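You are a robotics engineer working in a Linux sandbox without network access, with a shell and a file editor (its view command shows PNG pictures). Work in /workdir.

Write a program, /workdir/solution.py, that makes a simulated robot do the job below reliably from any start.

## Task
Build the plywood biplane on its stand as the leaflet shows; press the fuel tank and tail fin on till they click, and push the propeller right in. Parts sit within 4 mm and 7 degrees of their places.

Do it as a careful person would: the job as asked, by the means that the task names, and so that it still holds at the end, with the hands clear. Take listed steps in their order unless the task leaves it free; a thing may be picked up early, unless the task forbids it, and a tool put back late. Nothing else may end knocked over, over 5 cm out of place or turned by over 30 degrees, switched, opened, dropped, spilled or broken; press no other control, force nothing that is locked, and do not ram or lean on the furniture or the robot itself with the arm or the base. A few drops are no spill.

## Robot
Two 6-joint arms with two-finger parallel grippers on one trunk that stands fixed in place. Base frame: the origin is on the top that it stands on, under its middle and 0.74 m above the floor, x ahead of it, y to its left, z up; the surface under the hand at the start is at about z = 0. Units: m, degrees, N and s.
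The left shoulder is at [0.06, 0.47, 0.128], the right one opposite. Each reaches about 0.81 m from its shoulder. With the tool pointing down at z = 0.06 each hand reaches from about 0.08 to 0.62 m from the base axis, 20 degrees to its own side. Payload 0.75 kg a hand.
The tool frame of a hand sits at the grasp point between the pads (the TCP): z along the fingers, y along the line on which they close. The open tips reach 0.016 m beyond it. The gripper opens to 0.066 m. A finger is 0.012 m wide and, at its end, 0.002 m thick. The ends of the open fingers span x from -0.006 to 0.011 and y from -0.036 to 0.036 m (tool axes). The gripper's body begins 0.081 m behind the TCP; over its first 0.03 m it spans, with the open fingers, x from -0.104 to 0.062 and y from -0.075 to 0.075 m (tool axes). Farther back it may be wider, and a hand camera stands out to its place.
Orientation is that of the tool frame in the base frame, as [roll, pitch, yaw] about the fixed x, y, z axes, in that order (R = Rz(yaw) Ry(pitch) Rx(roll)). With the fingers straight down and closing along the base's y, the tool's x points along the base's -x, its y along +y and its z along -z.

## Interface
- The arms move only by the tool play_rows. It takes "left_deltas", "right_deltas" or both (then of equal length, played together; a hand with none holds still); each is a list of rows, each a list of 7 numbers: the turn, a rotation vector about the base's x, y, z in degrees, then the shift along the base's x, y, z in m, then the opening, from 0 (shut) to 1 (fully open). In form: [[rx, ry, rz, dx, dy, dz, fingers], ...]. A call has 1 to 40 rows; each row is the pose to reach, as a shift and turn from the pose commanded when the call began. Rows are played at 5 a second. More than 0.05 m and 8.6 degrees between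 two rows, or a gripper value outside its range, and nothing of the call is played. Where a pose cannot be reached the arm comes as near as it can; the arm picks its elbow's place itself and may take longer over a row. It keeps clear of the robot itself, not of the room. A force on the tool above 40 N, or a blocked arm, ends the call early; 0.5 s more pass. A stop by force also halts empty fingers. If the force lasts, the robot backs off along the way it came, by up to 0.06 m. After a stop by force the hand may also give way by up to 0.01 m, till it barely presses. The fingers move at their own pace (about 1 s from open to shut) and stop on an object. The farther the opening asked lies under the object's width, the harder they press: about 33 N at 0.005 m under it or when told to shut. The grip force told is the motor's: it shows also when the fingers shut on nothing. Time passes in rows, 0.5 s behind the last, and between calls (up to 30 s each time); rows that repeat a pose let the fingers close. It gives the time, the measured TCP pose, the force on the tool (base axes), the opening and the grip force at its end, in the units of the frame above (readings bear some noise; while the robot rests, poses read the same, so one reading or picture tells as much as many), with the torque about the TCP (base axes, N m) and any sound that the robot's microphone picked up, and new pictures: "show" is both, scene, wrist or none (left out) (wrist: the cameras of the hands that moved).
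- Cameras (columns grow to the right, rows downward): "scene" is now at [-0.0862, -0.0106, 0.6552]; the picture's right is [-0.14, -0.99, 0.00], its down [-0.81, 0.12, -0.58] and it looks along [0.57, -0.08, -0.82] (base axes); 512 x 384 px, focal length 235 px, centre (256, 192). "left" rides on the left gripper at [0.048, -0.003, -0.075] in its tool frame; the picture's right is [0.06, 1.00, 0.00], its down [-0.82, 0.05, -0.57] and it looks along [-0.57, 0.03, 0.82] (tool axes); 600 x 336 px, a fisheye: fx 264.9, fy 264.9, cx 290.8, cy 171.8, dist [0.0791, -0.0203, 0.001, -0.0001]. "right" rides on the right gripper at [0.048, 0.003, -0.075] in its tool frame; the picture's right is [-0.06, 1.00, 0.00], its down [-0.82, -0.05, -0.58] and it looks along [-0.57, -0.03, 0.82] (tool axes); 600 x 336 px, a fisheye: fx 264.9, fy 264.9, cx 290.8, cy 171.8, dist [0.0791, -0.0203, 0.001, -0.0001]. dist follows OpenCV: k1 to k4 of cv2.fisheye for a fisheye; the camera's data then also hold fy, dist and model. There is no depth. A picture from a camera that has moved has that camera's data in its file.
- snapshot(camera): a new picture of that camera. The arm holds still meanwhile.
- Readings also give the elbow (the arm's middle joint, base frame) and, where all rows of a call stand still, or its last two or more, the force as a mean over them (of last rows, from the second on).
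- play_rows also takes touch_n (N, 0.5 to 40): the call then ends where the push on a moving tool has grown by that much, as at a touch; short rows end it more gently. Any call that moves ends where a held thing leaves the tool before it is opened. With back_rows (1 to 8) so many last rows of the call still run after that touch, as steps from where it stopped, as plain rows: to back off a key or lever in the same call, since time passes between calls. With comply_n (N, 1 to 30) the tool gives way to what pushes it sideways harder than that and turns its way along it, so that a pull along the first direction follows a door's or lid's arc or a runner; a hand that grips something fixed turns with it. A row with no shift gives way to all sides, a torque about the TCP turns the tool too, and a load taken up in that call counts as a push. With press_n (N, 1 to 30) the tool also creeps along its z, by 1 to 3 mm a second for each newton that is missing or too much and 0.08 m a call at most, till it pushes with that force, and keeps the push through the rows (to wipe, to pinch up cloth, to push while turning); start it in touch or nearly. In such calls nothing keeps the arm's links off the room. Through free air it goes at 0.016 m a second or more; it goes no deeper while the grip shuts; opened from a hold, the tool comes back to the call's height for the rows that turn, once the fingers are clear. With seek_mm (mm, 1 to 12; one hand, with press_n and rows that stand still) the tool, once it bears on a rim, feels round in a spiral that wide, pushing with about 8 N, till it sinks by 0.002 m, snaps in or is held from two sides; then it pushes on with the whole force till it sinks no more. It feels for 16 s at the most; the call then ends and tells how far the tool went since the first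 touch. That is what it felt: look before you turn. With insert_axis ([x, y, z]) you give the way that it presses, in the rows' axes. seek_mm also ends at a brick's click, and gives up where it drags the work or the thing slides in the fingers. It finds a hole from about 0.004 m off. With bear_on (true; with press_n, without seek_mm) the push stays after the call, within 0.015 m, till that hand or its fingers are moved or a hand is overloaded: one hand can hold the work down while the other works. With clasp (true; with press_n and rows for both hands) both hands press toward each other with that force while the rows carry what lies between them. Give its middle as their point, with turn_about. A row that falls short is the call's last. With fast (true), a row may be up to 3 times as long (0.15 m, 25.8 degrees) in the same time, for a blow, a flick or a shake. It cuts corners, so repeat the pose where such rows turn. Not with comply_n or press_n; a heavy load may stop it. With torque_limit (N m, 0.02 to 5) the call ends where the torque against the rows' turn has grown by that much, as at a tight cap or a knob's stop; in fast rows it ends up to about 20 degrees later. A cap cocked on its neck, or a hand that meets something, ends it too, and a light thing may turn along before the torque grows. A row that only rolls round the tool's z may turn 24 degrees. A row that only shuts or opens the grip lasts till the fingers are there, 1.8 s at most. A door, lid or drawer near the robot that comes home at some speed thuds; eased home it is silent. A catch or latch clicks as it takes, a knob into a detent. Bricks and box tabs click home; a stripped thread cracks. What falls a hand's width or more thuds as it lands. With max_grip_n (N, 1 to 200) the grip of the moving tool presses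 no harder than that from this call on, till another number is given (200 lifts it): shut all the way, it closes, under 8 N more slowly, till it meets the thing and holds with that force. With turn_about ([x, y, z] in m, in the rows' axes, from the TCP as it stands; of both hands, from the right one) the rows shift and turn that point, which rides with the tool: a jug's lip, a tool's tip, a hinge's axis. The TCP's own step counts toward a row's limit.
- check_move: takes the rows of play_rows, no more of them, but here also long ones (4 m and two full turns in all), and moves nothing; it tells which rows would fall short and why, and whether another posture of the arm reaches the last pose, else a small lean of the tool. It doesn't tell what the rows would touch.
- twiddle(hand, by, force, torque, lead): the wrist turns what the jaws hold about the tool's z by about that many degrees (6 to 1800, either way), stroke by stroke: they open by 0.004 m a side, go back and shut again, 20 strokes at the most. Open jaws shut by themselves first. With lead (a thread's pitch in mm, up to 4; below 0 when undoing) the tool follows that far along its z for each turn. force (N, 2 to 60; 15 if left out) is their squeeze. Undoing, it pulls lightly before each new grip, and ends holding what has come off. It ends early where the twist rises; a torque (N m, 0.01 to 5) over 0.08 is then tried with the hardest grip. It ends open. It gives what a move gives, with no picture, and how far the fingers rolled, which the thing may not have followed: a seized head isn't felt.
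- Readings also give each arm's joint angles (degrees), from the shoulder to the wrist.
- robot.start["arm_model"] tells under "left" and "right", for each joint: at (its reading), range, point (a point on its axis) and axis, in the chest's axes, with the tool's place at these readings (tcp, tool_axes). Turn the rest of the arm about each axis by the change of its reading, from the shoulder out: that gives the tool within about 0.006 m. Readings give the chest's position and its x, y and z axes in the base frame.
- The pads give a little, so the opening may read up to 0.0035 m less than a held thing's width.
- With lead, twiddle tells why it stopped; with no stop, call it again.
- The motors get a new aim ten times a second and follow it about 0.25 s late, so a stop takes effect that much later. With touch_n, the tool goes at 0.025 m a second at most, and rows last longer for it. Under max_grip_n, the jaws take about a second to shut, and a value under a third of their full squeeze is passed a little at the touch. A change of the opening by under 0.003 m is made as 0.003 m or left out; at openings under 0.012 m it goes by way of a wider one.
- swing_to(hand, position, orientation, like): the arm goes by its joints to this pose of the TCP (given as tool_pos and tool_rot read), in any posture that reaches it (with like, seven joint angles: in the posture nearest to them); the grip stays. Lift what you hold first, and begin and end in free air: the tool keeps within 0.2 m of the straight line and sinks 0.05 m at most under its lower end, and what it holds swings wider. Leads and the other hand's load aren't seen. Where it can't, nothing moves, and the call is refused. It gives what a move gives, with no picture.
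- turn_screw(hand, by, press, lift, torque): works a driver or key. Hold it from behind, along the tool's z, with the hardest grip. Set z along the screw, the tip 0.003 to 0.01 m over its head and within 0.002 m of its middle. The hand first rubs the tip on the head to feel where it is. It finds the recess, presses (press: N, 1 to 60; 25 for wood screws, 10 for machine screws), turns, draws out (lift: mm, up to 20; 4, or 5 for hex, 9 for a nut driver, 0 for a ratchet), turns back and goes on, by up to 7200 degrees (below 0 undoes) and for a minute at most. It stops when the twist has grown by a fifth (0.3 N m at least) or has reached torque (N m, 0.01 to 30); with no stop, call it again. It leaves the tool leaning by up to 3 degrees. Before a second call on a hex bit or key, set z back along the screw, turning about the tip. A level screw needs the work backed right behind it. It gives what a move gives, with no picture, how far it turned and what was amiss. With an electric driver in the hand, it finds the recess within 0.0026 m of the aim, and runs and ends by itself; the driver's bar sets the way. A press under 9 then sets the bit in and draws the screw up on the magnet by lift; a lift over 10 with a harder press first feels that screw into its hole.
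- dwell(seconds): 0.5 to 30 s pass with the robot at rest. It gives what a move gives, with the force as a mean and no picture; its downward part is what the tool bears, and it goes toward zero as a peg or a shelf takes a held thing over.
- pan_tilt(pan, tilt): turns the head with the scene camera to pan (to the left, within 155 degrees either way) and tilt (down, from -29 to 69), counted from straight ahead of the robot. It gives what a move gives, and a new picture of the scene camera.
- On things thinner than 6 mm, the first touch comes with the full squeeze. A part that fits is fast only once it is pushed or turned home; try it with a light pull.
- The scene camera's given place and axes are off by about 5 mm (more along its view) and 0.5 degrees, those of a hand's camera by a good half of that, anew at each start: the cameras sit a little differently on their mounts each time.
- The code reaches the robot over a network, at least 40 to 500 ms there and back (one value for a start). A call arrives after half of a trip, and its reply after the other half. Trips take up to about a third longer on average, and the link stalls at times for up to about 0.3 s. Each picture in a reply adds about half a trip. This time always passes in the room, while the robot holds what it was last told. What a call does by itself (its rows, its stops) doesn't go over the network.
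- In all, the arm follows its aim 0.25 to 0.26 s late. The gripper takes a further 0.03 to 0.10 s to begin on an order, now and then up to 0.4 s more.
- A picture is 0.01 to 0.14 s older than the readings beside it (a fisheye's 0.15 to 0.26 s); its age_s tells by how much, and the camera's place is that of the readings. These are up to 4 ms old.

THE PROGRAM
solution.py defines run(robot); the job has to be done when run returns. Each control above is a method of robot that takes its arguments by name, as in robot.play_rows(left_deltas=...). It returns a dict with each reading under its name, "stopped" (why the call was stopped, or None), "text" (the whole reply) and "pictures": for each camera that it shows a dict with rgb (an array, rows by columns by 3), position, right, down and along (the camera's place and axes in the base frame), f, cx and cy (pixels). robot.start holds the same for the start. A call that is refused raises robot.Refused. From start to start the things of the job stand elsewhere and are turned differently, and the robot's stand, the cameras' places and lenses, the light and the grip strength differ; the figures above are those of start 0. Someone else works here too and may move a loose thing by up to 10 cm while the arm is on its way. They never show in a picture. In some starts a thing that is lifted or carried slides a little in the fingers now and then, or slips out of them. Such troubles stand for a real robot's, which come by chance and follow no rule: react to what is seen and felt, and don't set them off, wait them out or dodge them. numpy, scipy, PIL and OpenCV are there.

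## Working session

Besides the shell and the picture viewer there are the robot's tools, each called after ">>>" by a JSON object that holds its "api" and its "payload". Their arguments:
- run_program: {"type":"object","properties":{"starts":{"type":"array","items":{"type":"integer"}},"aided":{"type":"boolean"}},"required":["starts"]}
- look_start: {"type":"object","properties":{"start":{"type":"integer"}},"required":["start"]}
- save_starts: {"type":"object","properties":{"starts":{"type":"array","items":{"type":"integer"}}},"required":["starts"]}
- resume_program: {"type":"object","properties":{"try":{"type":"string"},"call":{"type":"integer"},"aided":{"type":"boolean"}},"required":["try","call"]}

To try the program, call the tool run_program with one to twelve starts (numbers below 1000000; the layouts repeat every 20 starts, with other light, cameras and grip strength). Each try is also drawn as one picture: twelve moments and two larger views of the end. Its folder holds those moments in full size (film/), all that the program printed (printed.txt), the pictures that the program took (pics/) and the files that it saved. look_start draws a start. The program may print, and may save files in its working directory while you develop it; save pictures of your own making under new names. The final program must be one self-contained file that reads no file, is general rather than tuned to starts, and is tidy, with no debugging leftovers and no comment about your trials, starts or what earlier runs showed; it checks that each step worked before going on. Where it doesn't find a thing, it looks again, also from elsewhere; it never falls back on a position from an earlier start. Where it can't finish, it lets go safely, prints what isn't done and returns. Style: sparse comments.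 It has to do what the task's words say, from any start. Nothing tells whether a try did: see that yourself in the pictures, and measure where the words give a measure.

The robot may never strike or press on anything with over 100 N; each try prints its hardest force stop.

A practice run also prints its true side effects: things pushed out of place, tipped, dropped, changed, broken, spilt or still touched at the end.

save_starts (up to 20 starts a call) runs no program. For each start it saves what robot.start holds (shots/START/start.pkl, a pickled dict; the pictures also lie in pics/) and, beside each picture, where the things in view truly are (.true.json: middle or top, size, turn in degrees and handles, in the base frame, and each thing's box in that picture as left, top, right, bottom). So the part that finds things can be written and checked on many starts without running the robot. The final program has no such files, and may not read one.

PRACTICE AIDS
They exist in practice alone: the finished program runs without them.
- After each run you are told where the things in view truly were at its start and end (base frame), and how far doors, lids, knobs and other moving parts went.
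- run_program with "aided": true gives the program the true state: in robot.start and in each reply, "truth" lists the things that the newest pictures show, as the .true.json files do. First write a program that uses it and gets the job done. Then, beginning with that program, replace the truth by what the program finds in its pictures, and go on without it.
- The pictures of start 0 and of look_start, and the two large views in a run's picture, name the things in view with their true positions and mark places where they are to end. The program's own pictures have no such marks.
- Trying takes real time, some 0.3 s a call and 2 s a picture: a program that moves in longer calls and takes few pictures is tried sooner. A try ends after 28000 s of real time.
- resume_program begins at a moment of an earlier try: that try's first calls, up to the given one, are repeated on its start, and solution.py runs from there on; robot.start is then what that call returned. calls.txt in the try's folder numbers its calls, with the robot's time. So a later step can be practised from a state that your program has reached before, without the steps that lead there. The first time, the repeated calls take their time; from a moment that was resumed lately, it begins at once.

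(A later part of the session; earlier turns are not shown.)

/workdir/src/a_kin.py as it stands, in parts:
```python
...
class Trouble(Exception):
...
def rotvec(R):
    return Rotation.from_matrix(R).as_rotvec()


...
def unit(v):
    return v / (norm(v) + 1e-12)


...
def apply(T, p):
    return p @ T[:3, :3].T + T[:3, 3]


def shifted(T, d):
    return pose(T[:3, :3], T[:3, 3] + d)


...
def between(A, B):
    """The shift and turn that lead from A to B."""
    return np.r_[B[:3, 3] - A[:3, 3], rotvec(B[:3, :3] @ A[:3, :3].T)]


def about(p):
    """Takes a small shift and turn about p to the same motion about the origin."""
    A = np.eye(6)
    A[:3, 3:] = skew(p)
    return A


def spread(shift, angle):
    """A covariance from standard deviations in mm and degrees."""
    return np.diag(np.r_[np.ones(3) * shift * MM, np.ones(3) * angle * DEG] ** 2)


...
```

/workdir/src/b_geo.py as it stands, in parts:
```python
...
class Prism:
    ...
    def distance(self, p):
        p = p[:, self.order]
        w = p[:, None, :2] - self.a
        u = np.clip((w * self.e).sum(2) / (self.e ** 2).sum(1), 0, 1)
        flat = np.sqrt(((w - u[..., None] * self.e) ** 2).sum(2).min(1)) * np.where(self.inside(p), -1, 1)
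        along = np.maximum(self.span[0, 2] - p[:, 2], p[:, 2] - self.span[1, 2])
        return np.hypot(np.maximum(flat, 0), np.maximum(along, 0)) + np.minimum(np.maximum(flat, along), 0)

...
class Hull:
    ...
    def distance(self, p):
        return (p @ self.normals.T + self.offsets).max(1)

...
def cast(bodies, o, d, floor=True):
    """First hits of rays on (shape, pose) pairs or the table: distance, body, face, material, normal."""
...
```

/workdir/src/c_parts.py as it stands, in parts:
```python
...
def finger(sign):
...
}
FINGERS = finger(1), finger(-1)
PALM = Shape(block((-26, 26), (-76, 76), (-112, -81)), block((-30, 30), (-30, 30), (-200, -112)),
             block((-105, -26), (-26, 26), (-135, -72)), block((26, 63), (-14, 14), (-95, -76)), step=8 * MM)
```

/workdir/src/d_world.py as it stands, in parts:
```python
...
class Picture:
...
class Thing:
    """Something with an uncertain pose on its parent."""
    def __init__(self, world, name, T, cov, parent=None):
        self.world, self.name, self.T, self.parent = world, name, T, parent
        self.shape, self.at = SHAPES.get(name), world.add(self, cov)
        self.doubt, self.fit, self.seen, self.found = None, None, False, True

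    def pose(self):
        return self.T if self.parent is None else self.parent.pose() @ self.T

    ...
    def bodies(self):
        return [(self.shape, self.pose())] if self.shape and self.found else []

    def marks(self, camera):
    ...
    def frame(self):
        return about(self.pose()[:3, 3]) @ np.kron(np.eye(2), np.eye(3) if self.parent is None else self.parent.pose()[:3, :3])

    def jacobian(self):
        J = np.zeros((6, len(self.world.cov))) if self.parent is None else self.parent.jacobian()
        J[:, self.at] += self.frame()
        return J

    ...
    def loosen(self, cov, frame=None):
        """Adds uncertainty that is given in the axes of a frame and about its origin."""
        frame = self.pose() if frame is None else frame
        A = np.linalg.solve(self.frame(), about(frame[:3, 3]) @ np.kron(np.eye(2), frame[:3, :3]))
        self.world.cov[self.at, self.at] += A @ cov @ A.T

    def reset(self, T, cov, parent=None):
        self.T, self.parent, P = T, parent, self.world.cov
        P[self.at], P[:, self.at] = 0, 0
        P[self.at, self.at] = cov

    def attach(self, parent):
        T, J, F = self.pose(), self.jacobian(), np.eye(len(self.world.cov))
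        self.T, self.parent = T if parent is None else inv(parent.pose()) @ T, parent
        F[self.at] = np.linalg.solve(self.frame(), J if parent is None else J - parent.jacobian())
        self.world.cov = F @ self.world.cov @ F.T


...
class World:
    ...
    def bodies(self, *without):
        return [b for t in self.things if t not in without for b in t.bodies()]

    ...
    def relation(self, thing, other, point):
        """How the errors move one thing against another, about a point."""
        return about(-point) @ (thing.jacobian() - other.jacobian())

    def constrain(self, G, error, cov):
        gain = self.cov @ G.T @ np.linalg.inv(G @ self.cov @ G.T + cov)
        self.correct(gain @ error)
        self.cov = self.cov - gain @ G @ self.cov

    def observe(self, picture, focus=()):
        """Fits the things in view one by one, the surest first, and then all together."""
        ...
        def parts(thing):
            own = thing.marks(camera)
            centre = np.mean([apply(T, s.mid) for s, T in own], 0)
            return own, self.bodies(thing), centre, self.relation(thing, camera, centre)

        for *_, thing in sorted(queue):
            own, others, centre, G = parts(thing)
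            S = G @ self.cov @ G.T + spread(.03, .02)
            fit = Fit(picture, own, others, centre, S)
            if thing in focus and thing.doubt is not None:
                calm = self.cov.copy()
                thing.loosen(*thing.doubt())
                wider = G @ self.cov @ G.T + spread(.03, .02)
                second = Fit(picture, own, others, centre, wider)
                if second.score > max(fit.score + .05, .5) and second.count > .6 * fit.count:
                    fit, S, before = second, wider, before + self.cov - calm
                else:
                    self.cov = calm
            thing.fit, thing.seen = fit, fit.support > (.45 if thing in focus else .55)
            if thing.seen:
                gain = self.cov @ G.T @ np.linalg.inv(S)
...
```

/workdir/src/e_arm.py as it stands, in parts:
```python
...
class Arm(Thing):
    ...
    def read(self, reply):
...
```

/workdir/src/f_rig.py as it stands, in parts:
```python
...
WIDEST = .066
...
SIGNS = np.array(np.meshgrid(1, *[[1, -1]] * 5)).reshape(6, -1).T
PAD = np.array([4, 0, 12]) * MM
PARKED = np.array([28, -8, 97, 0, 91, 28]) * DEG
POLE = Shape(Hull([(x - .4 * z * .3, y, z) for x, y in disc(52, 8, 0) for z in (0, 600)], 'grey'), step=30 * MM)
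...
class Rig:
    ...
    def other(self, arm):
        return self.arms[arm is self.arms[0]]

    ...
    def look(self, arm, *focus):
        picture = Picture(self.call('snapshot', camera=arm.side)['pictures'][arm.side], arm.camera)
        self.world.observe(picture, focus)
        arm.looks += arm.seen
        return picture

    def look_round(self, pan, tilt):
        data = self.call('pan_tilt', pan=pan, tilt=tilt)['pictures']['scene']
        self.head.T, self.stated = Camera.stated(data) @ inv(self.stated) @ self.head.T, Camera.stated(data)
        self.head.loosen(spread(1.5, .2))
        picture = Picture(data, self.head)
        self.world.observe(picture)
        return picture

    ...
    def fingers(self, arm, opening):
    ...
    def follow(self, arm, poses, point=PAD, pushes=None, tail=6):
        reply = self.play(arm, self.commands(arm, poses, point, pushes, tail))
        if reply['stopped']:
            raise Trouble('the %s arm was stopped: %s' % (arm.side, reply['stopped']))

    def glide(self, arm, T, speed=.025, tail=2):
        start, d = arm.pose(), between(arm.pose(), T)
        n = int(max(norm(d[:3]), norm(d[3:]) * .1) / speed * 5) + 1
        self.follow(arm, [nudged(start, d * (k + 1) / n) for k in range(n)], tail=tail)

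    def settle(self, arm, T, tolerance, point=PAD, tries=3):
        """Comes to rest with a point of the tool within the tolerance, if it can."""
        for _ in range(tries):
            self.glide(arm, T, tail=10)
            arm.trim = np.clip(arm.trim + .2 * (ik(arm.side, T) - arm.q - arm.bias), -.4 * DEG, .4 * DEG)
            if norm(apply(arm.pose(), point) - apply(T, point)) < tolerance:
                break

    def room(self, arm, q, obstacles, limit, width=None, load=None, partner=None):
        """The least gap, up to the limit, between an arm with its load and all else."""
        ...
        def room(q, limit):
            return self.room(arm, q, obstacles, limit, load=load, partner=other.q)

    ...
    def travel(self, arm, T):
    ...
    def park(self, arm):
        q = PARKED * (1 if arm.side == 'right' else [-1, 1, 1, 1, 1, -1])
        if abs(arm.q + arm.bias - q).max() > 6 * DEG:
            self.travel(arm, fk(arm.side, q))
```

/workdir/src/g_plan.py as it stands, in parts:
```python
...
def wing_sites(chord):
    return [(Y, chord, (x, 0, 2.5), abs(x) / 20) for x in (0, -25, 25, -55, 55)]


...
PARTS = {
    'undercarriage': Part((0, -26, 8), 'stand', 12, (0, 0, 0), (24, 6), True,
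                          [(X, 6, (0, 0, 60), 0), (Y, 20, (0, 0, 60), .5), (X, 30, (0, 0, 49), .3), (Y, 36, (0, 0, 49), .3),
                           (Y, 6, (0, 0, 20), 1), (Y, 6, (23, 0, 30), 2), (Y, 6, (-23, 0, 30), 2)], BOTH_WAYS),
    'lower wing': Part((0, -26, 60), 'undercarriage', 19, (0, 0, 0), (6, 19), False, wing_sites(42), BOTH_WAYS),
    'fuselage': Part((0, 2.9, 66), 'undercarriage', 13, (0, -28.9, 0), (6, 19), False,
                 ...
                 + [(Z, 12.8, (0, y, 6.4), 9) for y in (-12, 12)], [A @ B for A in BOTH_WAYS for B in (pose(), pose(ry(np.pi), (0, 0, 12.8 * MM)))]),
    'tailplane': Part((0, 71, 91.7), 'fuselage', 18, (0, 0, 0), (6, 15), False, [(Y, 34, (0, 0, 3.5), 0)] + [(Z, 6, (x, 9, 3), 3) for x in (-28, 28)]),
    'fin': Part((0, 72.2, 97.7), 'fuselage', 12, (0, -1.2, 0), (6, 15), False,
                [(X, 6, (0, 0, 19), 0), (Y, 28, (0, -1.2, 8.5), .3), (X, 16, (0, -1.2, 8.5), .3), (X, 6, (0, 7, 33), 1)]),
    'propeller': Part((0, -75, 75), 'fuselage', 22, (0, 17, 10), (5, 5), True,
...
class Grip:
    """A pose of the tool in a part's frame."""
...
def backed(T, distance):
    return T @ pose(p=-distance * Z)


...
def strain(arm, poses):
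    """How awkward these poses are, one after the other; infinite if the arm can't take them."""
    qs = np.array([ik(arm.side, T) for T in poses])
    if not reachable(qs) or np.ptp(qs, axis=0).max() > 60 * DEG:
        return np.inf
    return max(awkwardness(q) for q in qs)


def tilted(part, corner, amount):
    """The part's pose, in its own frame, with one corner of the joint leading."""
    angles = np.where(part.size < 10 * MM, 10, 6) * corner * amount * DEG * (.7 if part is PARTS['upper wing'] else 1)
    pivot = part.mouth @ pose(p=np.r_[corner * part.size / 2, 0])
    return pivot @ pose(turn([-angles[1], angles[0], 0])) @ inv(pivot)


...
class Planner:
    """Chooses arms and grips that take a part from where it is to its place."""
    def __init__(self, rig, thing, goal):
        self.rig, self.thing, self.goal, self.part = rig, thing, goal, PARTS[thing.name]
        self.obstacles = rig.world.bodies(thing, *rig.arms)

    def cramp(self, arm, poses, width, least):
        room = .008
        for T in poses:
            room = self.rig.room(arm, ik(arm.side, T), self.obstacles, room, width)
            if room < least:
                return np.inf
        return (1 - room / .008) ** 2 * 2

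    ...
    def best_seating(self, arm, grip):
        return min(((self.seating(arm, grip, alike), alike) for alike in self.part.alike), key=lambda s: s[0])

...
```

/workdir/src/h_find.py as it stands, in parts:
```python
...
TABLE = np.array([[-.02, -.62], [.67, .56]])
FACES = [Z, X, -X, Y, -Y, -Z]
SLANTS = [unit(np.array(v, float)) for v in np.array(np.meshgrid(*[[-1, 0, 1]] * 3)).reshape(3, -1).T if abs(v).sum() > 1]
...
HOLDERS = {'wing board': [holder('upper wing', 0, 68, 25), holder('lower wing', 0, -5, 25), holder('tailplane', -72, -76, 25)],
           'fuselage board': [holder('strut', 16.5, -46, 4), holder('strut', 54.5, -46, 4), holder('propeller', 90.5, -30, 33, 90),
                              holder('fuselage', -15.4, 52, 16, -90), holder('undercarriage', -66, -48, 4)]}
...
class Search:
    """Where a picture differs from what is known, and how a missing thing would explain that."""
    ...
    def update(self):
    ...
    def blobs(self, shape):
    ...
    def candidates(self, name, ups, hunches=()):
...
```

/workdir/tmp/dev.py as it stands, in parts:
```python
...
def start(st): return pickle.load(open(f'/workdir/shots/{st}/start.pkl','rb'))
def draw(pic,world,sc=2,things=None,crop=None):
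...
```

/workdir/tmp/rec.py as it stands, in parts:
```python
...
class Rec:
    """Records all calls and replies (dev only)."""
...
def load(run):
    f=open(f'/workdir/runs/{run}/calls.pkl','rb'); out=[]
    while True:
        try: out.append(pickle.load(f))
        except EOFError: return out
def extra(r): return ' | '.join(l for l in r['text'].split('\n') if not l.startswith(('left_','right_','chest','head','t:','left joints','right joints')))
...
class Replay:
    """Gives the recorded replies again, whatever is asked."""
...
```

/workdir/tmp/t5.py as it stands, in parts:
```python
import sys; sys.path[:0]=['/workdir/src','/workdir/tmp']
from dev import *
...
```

```bash
cd /workdir; export OMP_NUM_THREADS=1
python3 - <<'E'
import re
def sub(f,a,b):
    s=open(f).read(); assert s.count(a)==1,(f,a,s.count(a)); open(f,'w').write(s.replace(a,b))
g='src/g_plan.py'
sub(g,"return [(Y, chord, (x, 0, 2.5), abs(x) / 20) for x in (0, -25, 25, -55, 55)]","return [(Y, chord, (x, 0, z), abs(x) / 20 + z / 5 - .5) for x in (0, -25, 25, -55, 55) for z in (2.5, 5.3)]")
sub(g,"[(Y, 34, (0, 0, 3.5), 0)]","[(Y, 34, (0, 0, 5.3), 0)]")
sub(g,"(X, 6, (0, 0, 19), 0)","(X, 6, (0, 2, 21.5), 0)")
d='src/d_world.py'
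sub(d,"""        return [(self.shape, self.pose())] if self.shape and self.found else []
""","""        return [(self.shape, self.pose())] if self.shape and self.known() else []

    def known(self):
        return self.found and (self.parent is None or self.parent.known())
""")
E
cat >> src/h_find.py <<'E'


class Finder:
    """Keeps track of the things of the job."""

    def __init__(self, rig):
        self.rig, self.world = rig, rig.world
        self.furniture = {name: self.missing(name) for name in ('stand', 'wing board', 'fuselage board', 'leaflet')}
        self.parts = [self.missing(name) for name in STEPS]

    def missing(self, name):
        thing = Thing(self.world, name, pose(), spread(1, 1))
        thing.found = False
        return thing

    def identify(self, thing, search, ups, hunches=(), least=.55):
        """Takes the best fitting of the search's candidates for the thing, if one is good enough."""
        found = [c for c in search.candidates(thing.name, ups, hunches) if c[0] > least and c[2] > .3 and c[3] > .6]
        if not found:
            return False
        *_, T, fit = max(found, key=lambda c: c[0] ** 2 * c[1])
        thing.reset(T, spread(30, 20) if thing in self.parts else spread(np.array([30, 30, .1]), np.array([.1, .1, 10])))
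        thing.found = thing.seen = True
        G = self.world.relation(thing, search.picture.camera, thing.centre())
        self.world.constrain(G, np.zeros(6), np.linalg.inv(fit.information / 4 + np.linalg.inv(spread(15, 10))))
        search.update()
        return True

    def fill(self, board):
        """Supposes that the parts which are still missing are in the board's holders."""
        supposed = []
        for name, T in HOLDERS.get(board.name, []):
            thing = next((p for p in self.parts if p.name == name and not p.found), None)
            if thing and gap([(thing.shape, board.pose() @ T)], [b for p in self.parts for b in p.bodies()], MM) >= MM:
                thing.reset(T, spread(np.array([1, 1, .4]), np.array([.5, .5, .8])), board)
                thing.found = True
                supposed.append(thing)
        return supposed

    def find_furniture(self, picture):
        lost = [t for t in self.furniture.values() if not t.seen and (t.name != 'leaflet' or not t.found)]
        before = [(t.found, t.T) for t in lost]
        for thing in lost:
            thing.found = False
        search = Search(picture, self.world) if lost else None
        for thing, (found, T) in zip(lost, before):
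            if thing.name == 'leaflet':
                self.identify(thing, search, [], [pose(rz(a * DEG), (x, y, 0)) for x in np.arange(.47, .67, .03)
                                                  for y in np.arange(-.24, .25, .04) for a in (-105, -90, -75)])
            elif self.identify(thing, search, [Z], [T] * found):
                if not found and self.fill(thing):
                    search.update()
            else:
                thing.found = found

    def measure_wall(self, picture):
        """The wall on the left stands no nearer than the mat's edge."""
        search = Search(picture, self.world)
        mat = cv2.morphologyEx((search.cost[1::3, 1::3, MAT] < 3).astype(np.uint8), cv2.MORPH_OPEN, np.ones((2, 2)))
        ground = search.ground[:mat.shape[0], :mat.shape[1]][mat > 0]
        ground = ground[(ground[:, 0] > .1) & (ground[:, 0] < .6) & (ground[:, 1] < .9) & (ground[:, 2] < MM)]
        if len(ground) > 300:
            self.rig.wall = max(self.rig.wall, np.percentile(ground[:, 1], 99.5))

    def survey(self):
        rig = self.rig
        for arm in rig.arms:
            self.world.observe(Picture(rig.robot.start['pictures'][arm.side], arm.camera))
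        self.find_furniture(Picture(rig.robot.start['pictures']['scene'], rig.head))
        for pan, tilt in HEAD_POSES:
            self.clear_view()
            picture = rig.look_round(pan, tilt)
            self.find_furniture(picture)
            self.measure_wall(picture)
            if all(t.found for t in self.furniture.values()):
                break
        for name in ('fuselage board', 'wing board', 'stand'):
            board = self.furniture[name]
            if not board.found:
                raise Trouble('the %s is not to be seen' % name)
            held = [p for p in self.parts if p.parent is board]
            self.inspect(board, *held, distance=.25)
            for part in held:
                part.found = part.seen
        for part in self.parts:
            if not part.found:
                self.search(part)

    def clear_view(self):
        for arm in self.rig.arms:
            self.rig.park(arm)

    def viewpoint(self, points, distance, arms, visited, thing=None):
        """An arm, and a pose from which its camera has a good view of the points."""
        rig, options, centre = self.rig, [], points.mean(0)
        for arm in arms:
            eye = arm.camera.T[:3, 3]
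            for yaw, lean in itertools.product(range(0, 360, 15), (0, 15, 30, 45)):
                R = rz(yaw * DEG) @ DOWN @ ry(-lean * DEG)
                T = pose(R, centre - R @ (eye + SIGHT * distance))
                cost = strain(arm, [T]) * .7 + abs(lean - 15) / 40 + norm(ik(arm.side, T) - arm.q) * .3
                options.append((cost + sum(3 * np.exp(-(norm(apply(T, eye) - v) / distance * 1.5) ** 2) for v in visited), arm, T))
        best, others = (np.inf, None, None), self.world.bodies(thing, *rig.arms)
        for cost, arm, T in sorted(options, key=lambda o: o[0]):
            if cost >= best[0]:
                break
            eye = apply(T, arm.camera.T[:3, 3])
            far = norm(points - eye, axis=1)
            cost += 4 * (cast(others, eye, (points - eye) / far[:, None])[0] < far - 3 * MM).mean()
            if cost < best[0] and rig.room(arm, ik(arm.side, T), others + (thing.bodies() if thing else []), .021, WIDEST) > .02:
                best = cost, arm, T
        if best[1] is None:
            raise Trouble('no place to look from')
        return best[1:]

    def go_and_see(self, points, distance, visited, thing=None):
        rig = self.rig
        arm, T = self.viewpoint(points, distance, [a for a in rig.arms if not a.held], visited, thing)
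        rig.park(rig.other(arm))
        rig.travel(arm, T)
        rig.fingers(arm, WIDEST)
        visited.append(arm.camera.pose()[:3, 3])
        return arm

    def inspect(self, thing, *others, distance=.17, visited=None):
        """Looks closely at a thing where it is thought to be."""
        arm = self.go_and_see(apply(thing.pose(), thing.shape.skin[::5]), distance, [] if visited is None else visited, thing)
        return self.rig.look(arm, thing, *others)

    def rest(self, thing):
        """A loose part touches what is under it."""
        points = apply(thing.pose(), thing.shape.corners)
        under = [b for t in self.furniture.values() for b in t.bodies()]
        height = np.min([points[:, 2]] + [s.pieces[0].distance(apply(inv(T), points)) for s, T in under], 0)
        if abs(height.min()) < 8 * MM:
            G = about(-points[height.argmin()])[2:3] @ thing.jacobian()
            self.world.constrain(G, -height.min(keepdims=True), np.eye(1) * (.7 * MM) ** 2)

    def recognise(self, thing, picture, visited):
        """Searches a close picture for a part, and confirms it from another side."""
        search = Search(picture, self.world)
        if not (self.identify(thing, search, FACES, least=.7) or self.identify(thing, search, FACES + SLANTS, least=.5)):
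            return False
        self.rest(thing)
        thing.doubt = lambda: (spread(3, 6), thing.pose())
        for _ in range(3):
            picture = self.inspect(thing, distance=.11 + thing.shape.radius, visited=visited)
            if thing.seen and thing.fit.support > .65:
                self.rest(thing)
                return True
            thing.found = False
            if not self.identify(thing, Search(picture, self.world), FACES + SLANTS, [thing.pose()], .5):
                break
        thing.found = False
        return False

    def search(self, thing):
        """Finds a part: where the head sees something of its colour, or else by going over the table."""
        thing.found, visited = False, []
        for pan, tilt in HEAD_POSES[:2]:
            self.clear_view()
            picture = self.rig.look_round(pan, tilt)
            self.find_furniture(picture)
            for point, _ in Search(picture, self.world).blobs(thing.shape)[:3]:
                if self.search_at(thing, point, visited):
                    return
        for y, x in sorted(itertools.product(np.arange(-.52, .5, .17), (.12, .27, .42)), key=lambda p: norm(p[::-1] - thing.centre()[:2])):
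            if self.search_at(thing, np.array([x, y, 0]), visited):
                return
        raise Trouble('the %s is not to be found' % thing.name)

    def search_at(self, thing, point, visited):
        try:
            arm = self.go_and_see(np.array([point + .01 * Z]), .21, visited)
        except Trouble:
            return False
        return self.recognise(thing, self.rig.look(arm), visited)
E
python3 - <<'E'
def sub(f,a,b):
    s=open(f).read(); assert s.count(a)==1,(f,a,s.count(a)); open(f,'w').write(s.replace(a,b))
sub('/workdir/src/h_find.py',"FACES = [Z","""STEPS = ['undercarriage', 'lower wing', 'fuselage', 'strut', 'strut', 'upper wing', 'tank', 'tailplane', 'fin', 'propeller']
HEAD_POSES = [(0, 55), (12, 62), (-25, 50), (25, 50)]
SIGHT = unit(np.array([-.36, 0, .93]))
FACES = [Z""")
E
python3 - <<'E'
import sys; sys.path[:0]=['/workdir/src']
from h_find import *
for l in (0,30): print((DOWN@ry(-l*DEG)@SIGHT).round(2))
E
```

```text
[ 0.36  0.   -0.93]
[ 0.78  0.   -0.63]
```

```bash
cd /workdir; export OMP_NUM_THREADS=1
cat > tmp/ed.py <<'E'
def sub(f,a,b,n=1):
    f='/workdir/src/'+f if '/' not in f else f
    s=open(f).read(); assert s.count(a)==n,(f,a,s.count(a)); open(f,'w').write(s.replace(a,b))
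E
python3 - <<'E'
import sys; sys.path.insert(0,'/workdir/tmp')
from ed import sub
sub('d_world.py',"self.doubt, self.fit, self.seen, self.found = None, None, False, True","self.fit, self.seen, self.found = None, False, True")
sub('d_world.py',"""    def reset(self, T, cov, parent=None):""","""    def doubt(self):
        \"\"\"How it may have moved unnoticed: a covariance and its frame.\"\"\"
        if self.parent is None:
            loose = self.shape.radius < .1 or self.name.endswith('wing')
            return spread(np.array([3, 3, 1 if loose else .01]), np.array([2, 2, 4] if loose else [.02, .02, 1.5])), pose(p=self.pose()[:3, 3])
        if self.parent.shape is None:
            return spread(np.array([1.5, .5, 1.5]), np.array([1.5, 4, 1.5])), self.parent.pose() @ pose(p=PAD)
        return spread(1.5, 2), self.pose()

    def reset(self, T, cov, parent=None):""")
sub('d_world.py',"""    def attach(self, parent):
        T, J, F = self.pose(), self.jacobian(), np.eye(len(self.world.cov))""","""    def attach(self, parent, relabel=pose()):
        T, J, F = self.pose() @ relabel, self.jacobian(), np.eye(len(self.world.cov))""")
sub('d_world.py',"""            if thing in focus and thing.doubt is not None:
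                calm = self.cov.copy()
                thing.loosen(*thing.doubt())
""","""            for scale, enough in ((1, .93), (9, .65)) if thing in focus else ():
                if fit.support > enough:
                    break
                calm, (cov, frame) = self.cov.copy(), thing.doubt()
                thing.loosen(cov * scale, frame)
""")
sub('f_rig.py',"PAD = np.array([4, 0, 12]) * MM\n","")
sub('c_parts.py',"FINGERS = finger(1), finger(-1)\n","FINGERS, PAD = (finger(1), finger(-1)), np.array([4, 0, 12]) * MM\n")
sub('h_find.py',"        thing.doubt = lambda: (spread(3, 6), thing.pose())\n","")
sub('g_plan.py',"""        self.obstacles = rig.world.bodies(thing, *rig.arms)
""","""        self.obstacles, self.slack = rig.world.bodies(thing, *rig.arms), 2.5 * MM * (thing.parent in rig.arms)
""")
sub('g_plan.py',"            if room < least:\n","            if room < least - self.slack:\n")
E
cat > src/i_job.py <<'E'
from h_find import *
# ---------------------------------------------------------------- the job

class Fitting:
    """Joins a held part to its bearer: one corner of the joint goes in first and feels for the walls.

    A stage is the corner's place (x, y and height in mm from the joint's entry), the tilt and the push (N).
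    """

    def __init__(self, job, arm, thing, corner):
        self.job, self.rig, self.arm, self.thing, self.part, self.corner = job, job.rig, arm, thing, PARTS[thing.name], corner
        self.axes, self.tip = self.part.mouth[:3, :3], apply(self.part.mouth, np.r_[corner * self.part.size / 2, 0])
        self.inward, self.stage = corner * (1 if self.part.male else -1), None

    def tool(self, stage):
        shift = self.axes @ (stage[:3] * MM + self.part.depth * Z)
        return self.job.goal(self.thing) @ pose(p=shift) @ tilted(self.part, self.corner, stage[3]) @ inv(self.thing.T)

    def place(self):
        return ((apply(inv(self.job.goal(self.thing)) @ self.thing.pose(), self.tip) - self.tip) @ self.axes - self.part.depth * Z) / MM

    def go(self, place, tilt, push=(0, 0, 0), rows=8, tail=4):
        stage = np.r_[place, tilt, push]
        stages = np.linspace(self.stage, stage, rows + 1)[1:]
        pushes = stages[:, 4:] @ (self.job.goal(self.thing)[:3, :3] @ self.axes).T
        self.rig.follow(self.arm, [self.tool(s) for s in stages], apply(self.thing.T, self.tip), pushes, tail)
        self.stage = stage

    def look(self, touched=True):
        self.job.watch(self.arm, self.thing, touched)
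        return self.place()

    def hover(self):
        rig, arm, aside = self.rig, self.arm, -2.3 * self.inward
        self.stage = np.r_[aside, 14, 1, 0, 0, 0]
        if norm(self.place()) > 30:
            rig.travel(arm, self.tool(self.stage + [0, 0, 8, 0, 0, 0, 0]))
            self.look(False)
        rig.glide(arm, self.tool(self.stage), tail=4)
        self.look(False)
        self.stage[2] = 4
        for _ in range(3):
            rig.settle(arm, self.tool(self.stage), MM, apply(self.thing.T, self.tip), 1)
            if abs(self.look(False)[:2] - aside).max() < .9:
                break

    def enter(self):
        self.hover()
        self.go(np.r_[self.stage[:2], -.5], 1, -2 * Z)
        self.go(np.r_[.6 * self.inward, -1], 1, np.r_[.2 * self.inward, -2], rows=12)
        return self.look()[2] < -1.8

    def slide(self):
        depth = self.part.depth / MM
        x, y, z = self.place()
        self.stage[:3] = x, y, z
        self.go([x / 2, y / 2, z - .5], 0, np.r_[.1 * self.inward, -2], rows=10)
        for force in (2.5, 4, 6):
            self.stage[2] = self.look()[2]
            if self.stage[2] < 1 - depth or self.stage[2] > -1:
                break
            self.go([0, 0, -depth], 0, -force * Z, rows=6 + int(depth + self.stage[2]), tail=6)
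        else:
            self.look()
        return depth + self.place()[2]


class Job(Finder):
    def __init__(self, robot):
        super().__init__(Rig(robot))
        self.stand, self.done = self.furniture['stand'], []
        self.stand.place = pose()
        for thing in self.parts:
            thing.place = PARTS[thing.name].place.copy()
        self.parts[4].place[0, 3] *= -1

    def bearer(self, thing):
        return next(t for t in [self.stand] + self.parts if t.name == PARTS[thing.name].on)

    def goal(self, thing):
        bearer = self.bearer(thing)
        return bearer.pose() @ inv(bearer.place) @ thing.place

    def shaken(self):
        self.stand.loosen(spread(np.array([1, 1, .01]), np.array([.02, .02, .5])))
        for thing in self.done:
            thing.loosen(spread(.1, .25))

    def watch(self, arm, thing, touched=False):
        \"\"\"Looks at a part in the hand, or about to be, and at the model.\"\"\"
        if touched:
            self.shaken()
        if thing is arm.held:
            if arm.width < arm.grip.width - 4.5 * MM:
                raise Trouble('the %s has slipped out' % thing.name)
            thing.loosen(spread(.3, .6) if touched else spread(.1, .2), arm.pose() @ pose(p=PAD))
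        self.rig.look(arm, thing, self.stand)
        if not thing.seen:
            raise Trouble('the %s is not where it should be' % thing.name)

    def take(self, arm, thing, grip):
        rig = self.rig

        def target(back=0.):
            return backed(thing.pose() @ grip.T, back)

        rig.fingers(arm, grip.opening)
        rig.travel(arm, target(.05))
        self.watch(arm, thing)
        rig.glide(arm, target(.024), tail=4)
        self.watch(arm, thing)
        rig.settle(arm, target(), 1.2 * MM, tries=2)
        rig.fingers(arm, 0)
        if abs(arm.width + 1.5 * MM - grip.width) > 3.5 * MM:
            raise Trouble('the fingers did not close on the %s' % thing.name)
        thing.attach(arm)
        thing.loosen(*thing.doubt())
        thing.loosen(spread(1.5, 2), arm.pose() @ pose(p=PAD))
        arm.held, arm.grip = thing, grip
        self.world.constrain(about(-apply(target(), PAD))[:3].T.dot(arm.pose()[:3, 1])[None] @ (thing.jacobian() - arm.jacobian()),
                             -apply(thing.T @ grip.T, PAD)[1:2], np.eye(1) * (.4 * MM) ** 2)

    def release(self, arm):
        rig = self.rig
        rig.glide(arm, arm.pose(), tail=6)
        arm.held = None
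        rig.fingers(arm, arm.width + 13 * MM)
        rig.glide(arm, backed(arm.pose(), .04))

    def fetch(self, thing):
        \"\"\"Gets a part into the hand that can fit it.\"\"\"
        rig = self.rig
        for _ in range(5):
            plan = Planner(rig, thing, self.goal(thing)).plan()
            arm, grip, _ = plan[0]
            if arm.held is not thing:
                rig.park(rig.other(arm))
                self.take(arm, thing, grip)
                rig.glide(arm, shifted(arm.pose(), .04 * Z))
            elif len(plan) == 1:
                return arm
            else:
                giver, (arm, grip, meeting) = arm, plan[1]
                rig.travel(giver, meeting @ inv(thing.T))
                self.watch(giver, thing)
                self.take(arm, thing, grip)
                self.release(giver)
                rig.park(giver)
            self.watch(arm, thing)
        raise Trouble('no grip to fit the %s with' % thing.name)

    def seat(self, arm, thing):
        planner = Planner(self.rig, thing, self.goal(thing))
        alike = planner.best_seating(arm, Grip(inv(thing.T), arm.grip.width, 0))[1]
        thing.attach(arm, inv(alike))
        corners = planner.corners(arm, Grip(inv(thing.T), arm.grip.width, 0), self.goal(thing))
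        for _, corner in (corners * 6)[:6]:
            fitting = Fitting(self, arm, thing, corner)
            if fitting.enter() and fitting.slide() < 2:
                return
            fitting.go([0, 0, 10], 0, rows=10 - int(fitting.place()[2]) // 2)
        raise Trouble('the %s does not go on' % thing.name)

    def fit(self, thing):
        self.inspect(thing)
        if not thing.seen:
            self.search(thing)
        arm = self.fetch(thing)
        self.seat(arm, thing)
        thing.attach(self.stand)
        thing.loosen(spread(.5, 1))
        self.done.append(thing)
        self.release(arm)
        self.watch(arm, thing, True)
E
sed -i 's/\\"/"/g' src/i_job.py
cat > tmp/devjob.py <<'E'
import sys,os,traceback,time,pickle; sys.path[:0]=['/workdir/src','/workdir/tmp']
from dev import *
import i_job
from i_job import *
from rec import *
LOG=open('log.txt','w',buffering=1); os.makedirs('ov',exist_ok=True)
ST={'n0':0,'rec':None,'cpu':0}
def say(*a):
    r=ST['rec']; print('%d'%(ST['n0']+r.n),'%.0f'%getattr(r,'last',r.start).get('t',0),*a,file=LOG)
def wrap(cls,name,after=None,before=None):
    f=getattr(cls,name)
    def g(*a,**k):
        if before: before(*a,**k)
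        r=f(*a,**k)
        if after: after(r,*a,**k)
        return r
    setattr(cls,name,g)
def overlay(pic,rig,focus):
    t=time.process_time(); n=ST['n0']+ST['rec'].n
    im=draw(pic,rig.world,1.5,things=[t for t in rig.world.things if t.fit is not None or t in focus])
    cv2.putText(im,str(n),(200,20),0,.6,(0,255,255),2); cv2.imwrite('ov/%d.jpg'%n,im); ST['cpu']+=time.process_time()-t
    say('  look',' '.join('%s%s:%.2f/%d'%('*'*(t in focus),t.name[:5],t.fit.support,t.fit.count) for t in rig.world.things if t.fit is not None and (t.fit.count or t in focus)))
wrap(Rig,'look',lambda r,rig,arm,*focus:overlay(r,rig,focus))
wrap(Rig,'look_round',lambda r,rig,*a:overlay(r,rig,()))
def called(r,rig,control,**k):
    e=extra(r) if control!='snapshot' else ''
    if r.get('stopped') or 'ound' in e or 'reach' in e or 'click' in e: say('  !!',control,e[:300])
wrap(Rig,'call',called)
wrap(Finder,'identify',lambda r,s,t,*a,**k:say(' identify',t.name,r,(t.centre()*1e3).round(0),t.pose()[2,:3].round(2)))
wrap(Planner,'plan',lambda r,s,*a:say(' plan',s.thing.name,'%.1f'%s.cost,[(a.side,round(g.width*1e3),(apply(g.T,PAD)*1e3).round().tolist(),g.T[:3,2].round(1).tolist()) for a,g,_ in r]))
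wrap(Job,'take',lambda r,s,arm,t,g:say(' took',t.name,'w %.1f'%(arm.width*1e3),(between(g.T,inv(t.T))*[1e3,1e3,1e3,57,57,57]).round(1)))
def fl(r,s,*a):
    M=inv(s.job.goal(s.thing)@tilted(s.part,s.corner,s.stage[3]))@s.thing.pose()
    say('   stage',s.stage.round(1),'read',s.read.round(1),'seen',r.round(1),'rot',(rotvec(M[:3,:3])/DEG).round(1),'S',(s.job.stand.pose()[:2,3]*1e3).round(1))
wrap(Fitting,'look',fl,lambda s,*a:setattr(s,'read',s.place()))
def err(job,t): 
    M=inv(job.stand.pose()@t.place)@t.pose(); return np.r_[(apply(M,t.shape.mid)-t.shape.mid)*1e3,rotvec(M[:3,:3])/DEG].round(1)
def save(job,tag):
    rob=job.rig.robot; job.rig.robot=None; n=ST['n0']+ST['rec'].n
    pickle.dump((n,job),open('state_%s.pkl'%tag,'wb')); job.rig.robot=rob; say('saved',tag,'call',ST['rec'].n)
def begin(robot,state=None):
    ST['rec']=robot=Rec(robot)
    if state is None: return Job(robot)
    ST['n0'],job=pickle.load(open('/workdir/runs/'+state,'rb')); job.rig.robot=robot; return job
E
cat > solution.py <<'E'
import sys; sys.path[:0]=['/workdir/tmp']
from devjob import *
def run(robot):
    job=begin(robot)
    try:
        job.survey(); say('wall',job.rig.wall)
        for k,t in enumerate(job.parts[:3]):
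            save(job,k); job.fit(t); say('DONE',t.name,err(job,t))
    except Exception: say(traceback.format_exc()); print(traceback.format_exc()[-300:])
    say('cpu',time.process_time(),ST['cpu'])
E
```

```text
(no output)
```

>>> {"api": "run_program", "payload": {"starts": [0,7]}}

```text
start 0: the program crashed; ended at 0 s after 0 calls; force stops 0; side effects: none; picture: runs/016_start0/film.png
truly, at the start (base frame, m): biplane stand middle [0.252, -0.013, 0.041], turned 118.0 degrees; undercarriage middle [0.281, -0.161, 0.036], turned 176.0 degrees; lower wing middle [0.276, 0.263, 0.028], turned -91.0 degrees; fuselage middle [0.289, -0.547, 0.035], turned -94.0 degrees; wing strut middle [0.246, -0.377, 0.036], turned -93.0 degrees; wing strut middle [0.244, -0.415, 0.036], turned -93.0 degrees; upper wing middle [0.349, 0.262, 0.028], turned -91.0 degrees; tailplane middle [0.206, 0.336, 0.028], turned -91.0 degrees; propeller middle [0.258, -0.452, 0.043], turned -3.0 degrees; fuel tank middle [0.135, 0.202, 0.007], turned 89.0 degrees; tail fin middle [0.203, 0.177, 0.038], turned -1.0 degrees; wing parts board middle [0.281, 0.263, 0.013], turned -91.0 degrees; biplane leaflet middle [0.534, -0.045, 0.133], turned -93.0 degrees; fuselage parts board middle [0.293, -0.363, 0.025], turned -93.0 degrees
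truly, at the end (base frame, m): biplane stand middle [0.252, -0.013, 0.041], turned 118.0 degrees; undercarriage middle [0.281, -0.161, 0.036], turned 176.0 degrees; lower wing middle [0.276, 0.263, 0.028], turned -91.0 degrees; fuselage middle [0.289, -0.547, 0.035], turned -94.0 degrees; wing strut middle [0.246, -0.377, 0.036], turned -93.0 degrees; wing strut middle [0.244, -0.415, 0.036], turned -93.0 degrees; upper wing middle [0.349, 0.262, 0.028], turned -91.0 degrees; tailplane middle [0.206, 0.336, 0.028], turned -91.0 degrees; propeller middle [0.258, -0.452, 0.043], turned -3.0 degrees; fuel tank middle [0.135, 0.202, 0.007], turned 89.0 degrees; tail fin middle [0.203, 0.177, 0.038], turned -1.0 degrees; wing parts board middle [0.281, 0.263, 0.013], turned -91.0 degrees; biplane leaflet middle [0.534, -0.045, 0.133], turned -93.0 degrees; fuselage parts board middle [0.293, -0.363, 0.025], turned -93.0 degrees
Traceback (most recent call last):
  File "solution.py", line 2, in <module>
    from devjob import *
  File "/workdir/tmp/devjob.py", line 2, in <module>
    from dev import *
  File "/workdir/tmp/dev.py", line 2, in <module>
    from e_arm import *
  File "/workdir/src/e_arm.py", line 1, in <module>
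    from d_world import *
  File "/workdir/src/d_world.py", line 176, in <module>
    class Thing:
  File "/workdir/src/d_world.py", line 231, in Thing
    def attach(self, parent, relabel=pose()):
                                     ~~~~^^
TypeError: Thing.pose() missing 1 required positional argument: 'self'

start 7: the program crashed; ended at 0 s after 0 calls; force stops 0; side effects: none; picture: runs/016_start7/film.png
truly, at the start (base frame, m): biplane stand middle [0.286, 0.019, 0.041], turned -26.0 degrees; undercarriage middle [0.305, -0.179, 0.04], turned -93.0 degrees; lower wing middle [0.333, 0.362, 0.028], turned -85.0 degrees; fuselage middle [0.402, -0.235, 0.051], turned 177.0 degrees; wing strut middle [0.303, -0.261, 0.036], turned -93.0 degrees; wing strut middle [0.3, -0.299, 0.036], turned -93.0 degrees; upper wing middle [0.406, 0.369, 0.028], turned -85.0 degrees; tailplane middle [0.256, 0.427, 0.028], turned -85.0 degrees; propeller middle [0.314, -0.336, 0.043], turned -3.0 degrees; fuel tank middle [0.191, 0.33, 0.007], turned 93.0 degrees; tail fin middle [0.155, 0.189, 0.006], turned 44.0 degrees; wing parts board middle [0.338, 0.363, 0.013], turned -85.0 degrees; fuselage parts board middle [0.349, -0.248, 0.025], turned -93.0 degrees; biplane leaflet middle [0.596, 0.088, 0.133], turned -92.0 degrees
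truly, at the end (base frame, m): biplane stand middle [0.286, 0.019, 0.041], turned -26.0 degrees; undercarriage middle [0.305, -0.179, 0.04], turned -93.0 degrees; lower wing middle [0.333, 0.362, 0.028], turned -85.0 degrees; fuselage middle [0.402, -0.235, 0.051], turned 177.0 degrees; wing strut middle [0.303, -0.261, 0.036], turned -93.0 degrees; wing strut middle [0.3, -0.299, 0.036], turned -93.0 degrees; upper wing middle [0.406, 0.369, 0.028], turned -85.0 degrees; tailplane middle [0.256, 0.427, 0.028], turned -85.0 degrees; propeller middle [0.314, -0.336, 0.043], turned -3.0 degrees; fuel tank middle [0.191, 0.33, 0.007], turned 93.0 degrees; tail fin middle [0.155, 0.189, 0.006], turned 44.0 degrees; wing parts board middle [0.338, 0.363, 0.013], turned -85.0 degrees; fuselage parts board middle [0.349, -0.248, 0.025], turned -93.0 degrees; biplane leaflet middle [0.596, 0.088, 0.133], turned -92.0 degrees
Traceback (most recent call last):
  File "solution.py", line 2, in <module>
    from devjob import *
  File "/workdir/tmp/devjob.py", line 2, in <module>
    from dev import *
  File "/workdir/tmp/dev.py", line 2, in <module>
    from e_arm import *
  File "/workdir/src/e_arm.py", line 1, in <module>
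    from d_world import *
  File "/workdir/src/d_world.py", line 176, in <module>
    class Thing:
  File "/workdir/src/d_world.py", line 231, in Thing
    def attach(self, parent, relabel=pose()):
                                     ~~~~^^
TypeError: Thing.pose() missing 1 required positional argument: 'self'
```

```bash
cd /workdir; export OMP_NUM_THREADS=1; sed -i 's/relabel=pose()/relabel=np.eye(4)/' src/d_world.py
cat > tmp/smoke.py <<'E'
# replays a run's replies to catch plain errors: python3 tmp/smoke.py RUN
import sys,os; sys.path[:0]=['/workdir/tmp','/workdir']; os.makedirs('/tmp/sm',exist_ok=True); os.chdir('/tmp/sm')
import solution
from rec import *
if len(sys.argv)>1:
    try: solution.run(Replay(sys.argv[1]))
    except End as e: print('end',e)
E
python3 tmp/smoke.py; python3 -m pyflakes src/i_job.py 2>&1 | head -3
```

```text
python3.13: No module named pyflakes
```

>>> {"api": "run_program", "payload": {"starts": [7]}}

```text
start 7: the program crashed; ended at 0 s after 0 calls; force stops 0; side effects: none; picture: runs/017_start7/film.png
truly, at the start (base frame, m): biplane stand middle [0.286, 0.019, 0.041], turned -26.0 degrees; undercarriage middle [0.305, -0.179, 0.04], turned -93.0 degrees; lower wing middle [0.333, 0.362, 0.028], turned -85.0 degrees; fuselage middle [0.402, -0.235, 0.051], turned 177.0 degrees; wing strut middle [0.303, -0.261, 0.036], turned -93.0 degrees; wing strut middle [0.3, -0.299, 0.036], turned -93.0 degrees; upper wing middle [0.406, 0.369, 0.028], turned -85.0 degrees; tailplane middle [0.256, 0.427, 0.028], turned -85.0 degrees; propeller middle [0.314, -0.336, 0.043], turned -3.0 degrees; fuel tank middle [0.191, 0.33, 0.007], turned 93.0 degrees; tail fin middle [0.155, 0.189, 0.006], turned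 44.0 degrees; wing parts board middle [0.338, 0.363, 0.013], turned -85.0 degrees; fuselage parts board middle [0.349, -0.248, 0.025], turned -93.0 degrees; biplane leaflet middle [0.596, 0.088, 0.133], turned -92.0 degrees
truly, at the end (base frame, m): biplane stand middle [0.286, 0.019, 0.041], turned -26.0 degrees; undercarriage middle [0.305, -0.179, 0.04], turned -93.0 degrees; lower wing middle [0.333, 0.362, 0.028], turned -85.0 degrees; fuselage middle [0.402, -0.235, 0.051], turned 177.0 degrees; wing strut middle [0.303, -0.261, 0.036], turned -93.0 degrees; wing strut middle [0.3, -0.299, 0.036], turned -93.0 degrees; upper wing middle [0.406, 0.369, 0.028], turned -85.0 degrees; tailplane middle [0.256, 0.427, 0.028], turned -85.0 degrees; propeller middle [0.314, -0.336, 0.043], turned -3.0 degrees; fuel tank middle [0.191, 0.33, 0.007], turned 93.0 degrees; tail fin middle [0.155, 0.189, 0.006], turned 44.0 degrees; wing parts board middle [0.338, 0.363, 0.013], turned -85.0 degrees; fuselage parts board middle [0.349, -0.248, 0.025], turned -93.0 degrees; biplane leaflet middle [0.596, 0.088, 0.133], turned -92.0 degrees
Traceback (most recent call last):
  File "solution.py", line 6, in run
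    job.survey(); say('wall',job.rig.wall)
    ~~~~~~~~~~^^
  File "/workdir/src/h_find.py", line 207, in survey
    self.find_furniture(Picture(rig.robot.start['pictures']['scene'], rig.head))
    ~~~~~~~~~~~~~~~~~~~^^^^^^^^^^^^^^^^^^^^^^^^^^^^^^^^^^^^^^^^^^^^^^^^^^^^^^^^^
  File "/workdir/src/h_find.py", line 188, in find_furniture
    elif self.identify(thing, search, [Z], [T] * found):
         ~~~~~~~~~~~~~^^^^^^^^^^^^^^^^^^^^^^^^^^^^^^^^^
  File "/workdir/tmp/devjob.py", line 15, in g
    if after: after(r,*a,**k)
              ~~~~~^^^^^^^^^^
  File "/workdir/tmp/devjob.py", line 29, in <lambda>
    wrap(Finder,'identify',lambda r,s,t,*a,**k:say(' identify',t.name,r,(t.centre()*1e3).round(0),t.pose()[2,:3].round(2)))
                                               ~~~^^^^^^^^^^^^^^^^^^^^^^^^^^^^^^^^^^^^^^^^^^^^^^^^^^^^^^^^^^^^^^^^^^^^^^^^
  File "/workdir/tmp/devjob.py", line 9, in say
    r=ST['rec']; print('%d'%(ST['n0']+r.n),'%.0f'%getattr(r,'last',r.start).get('t',0),*a,file=LOG)
                                                  ^^^^^^^^^^^^^^^^^^^^^^^^^^^^^
AttributeError: 'function' object has no attribute 'get'

During handling of the above exception, another exception occurred:

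Traceback (most recent call last):
  File "solution.py", line 9, in run
    except Exception: say(traceback.format_exc()); print(traceback.format_exc()[-300:])
                      ~~~^^^^^^^^^^^^^^^^^^^^^^^^
  File "/workdir/tmp/devjob.py", line 9, in say
    r=ST['rec']; print('%d'%(ST['n0']+r.n),'%.0f'%getattr(r,'last',r.start).get('t',0),*a,file=LOG)
                                                  ^^^^^^^^^^^^^^^^^^^^^^^^^^^^^
AttributeError: 'function' object has no attribute 'get'
```

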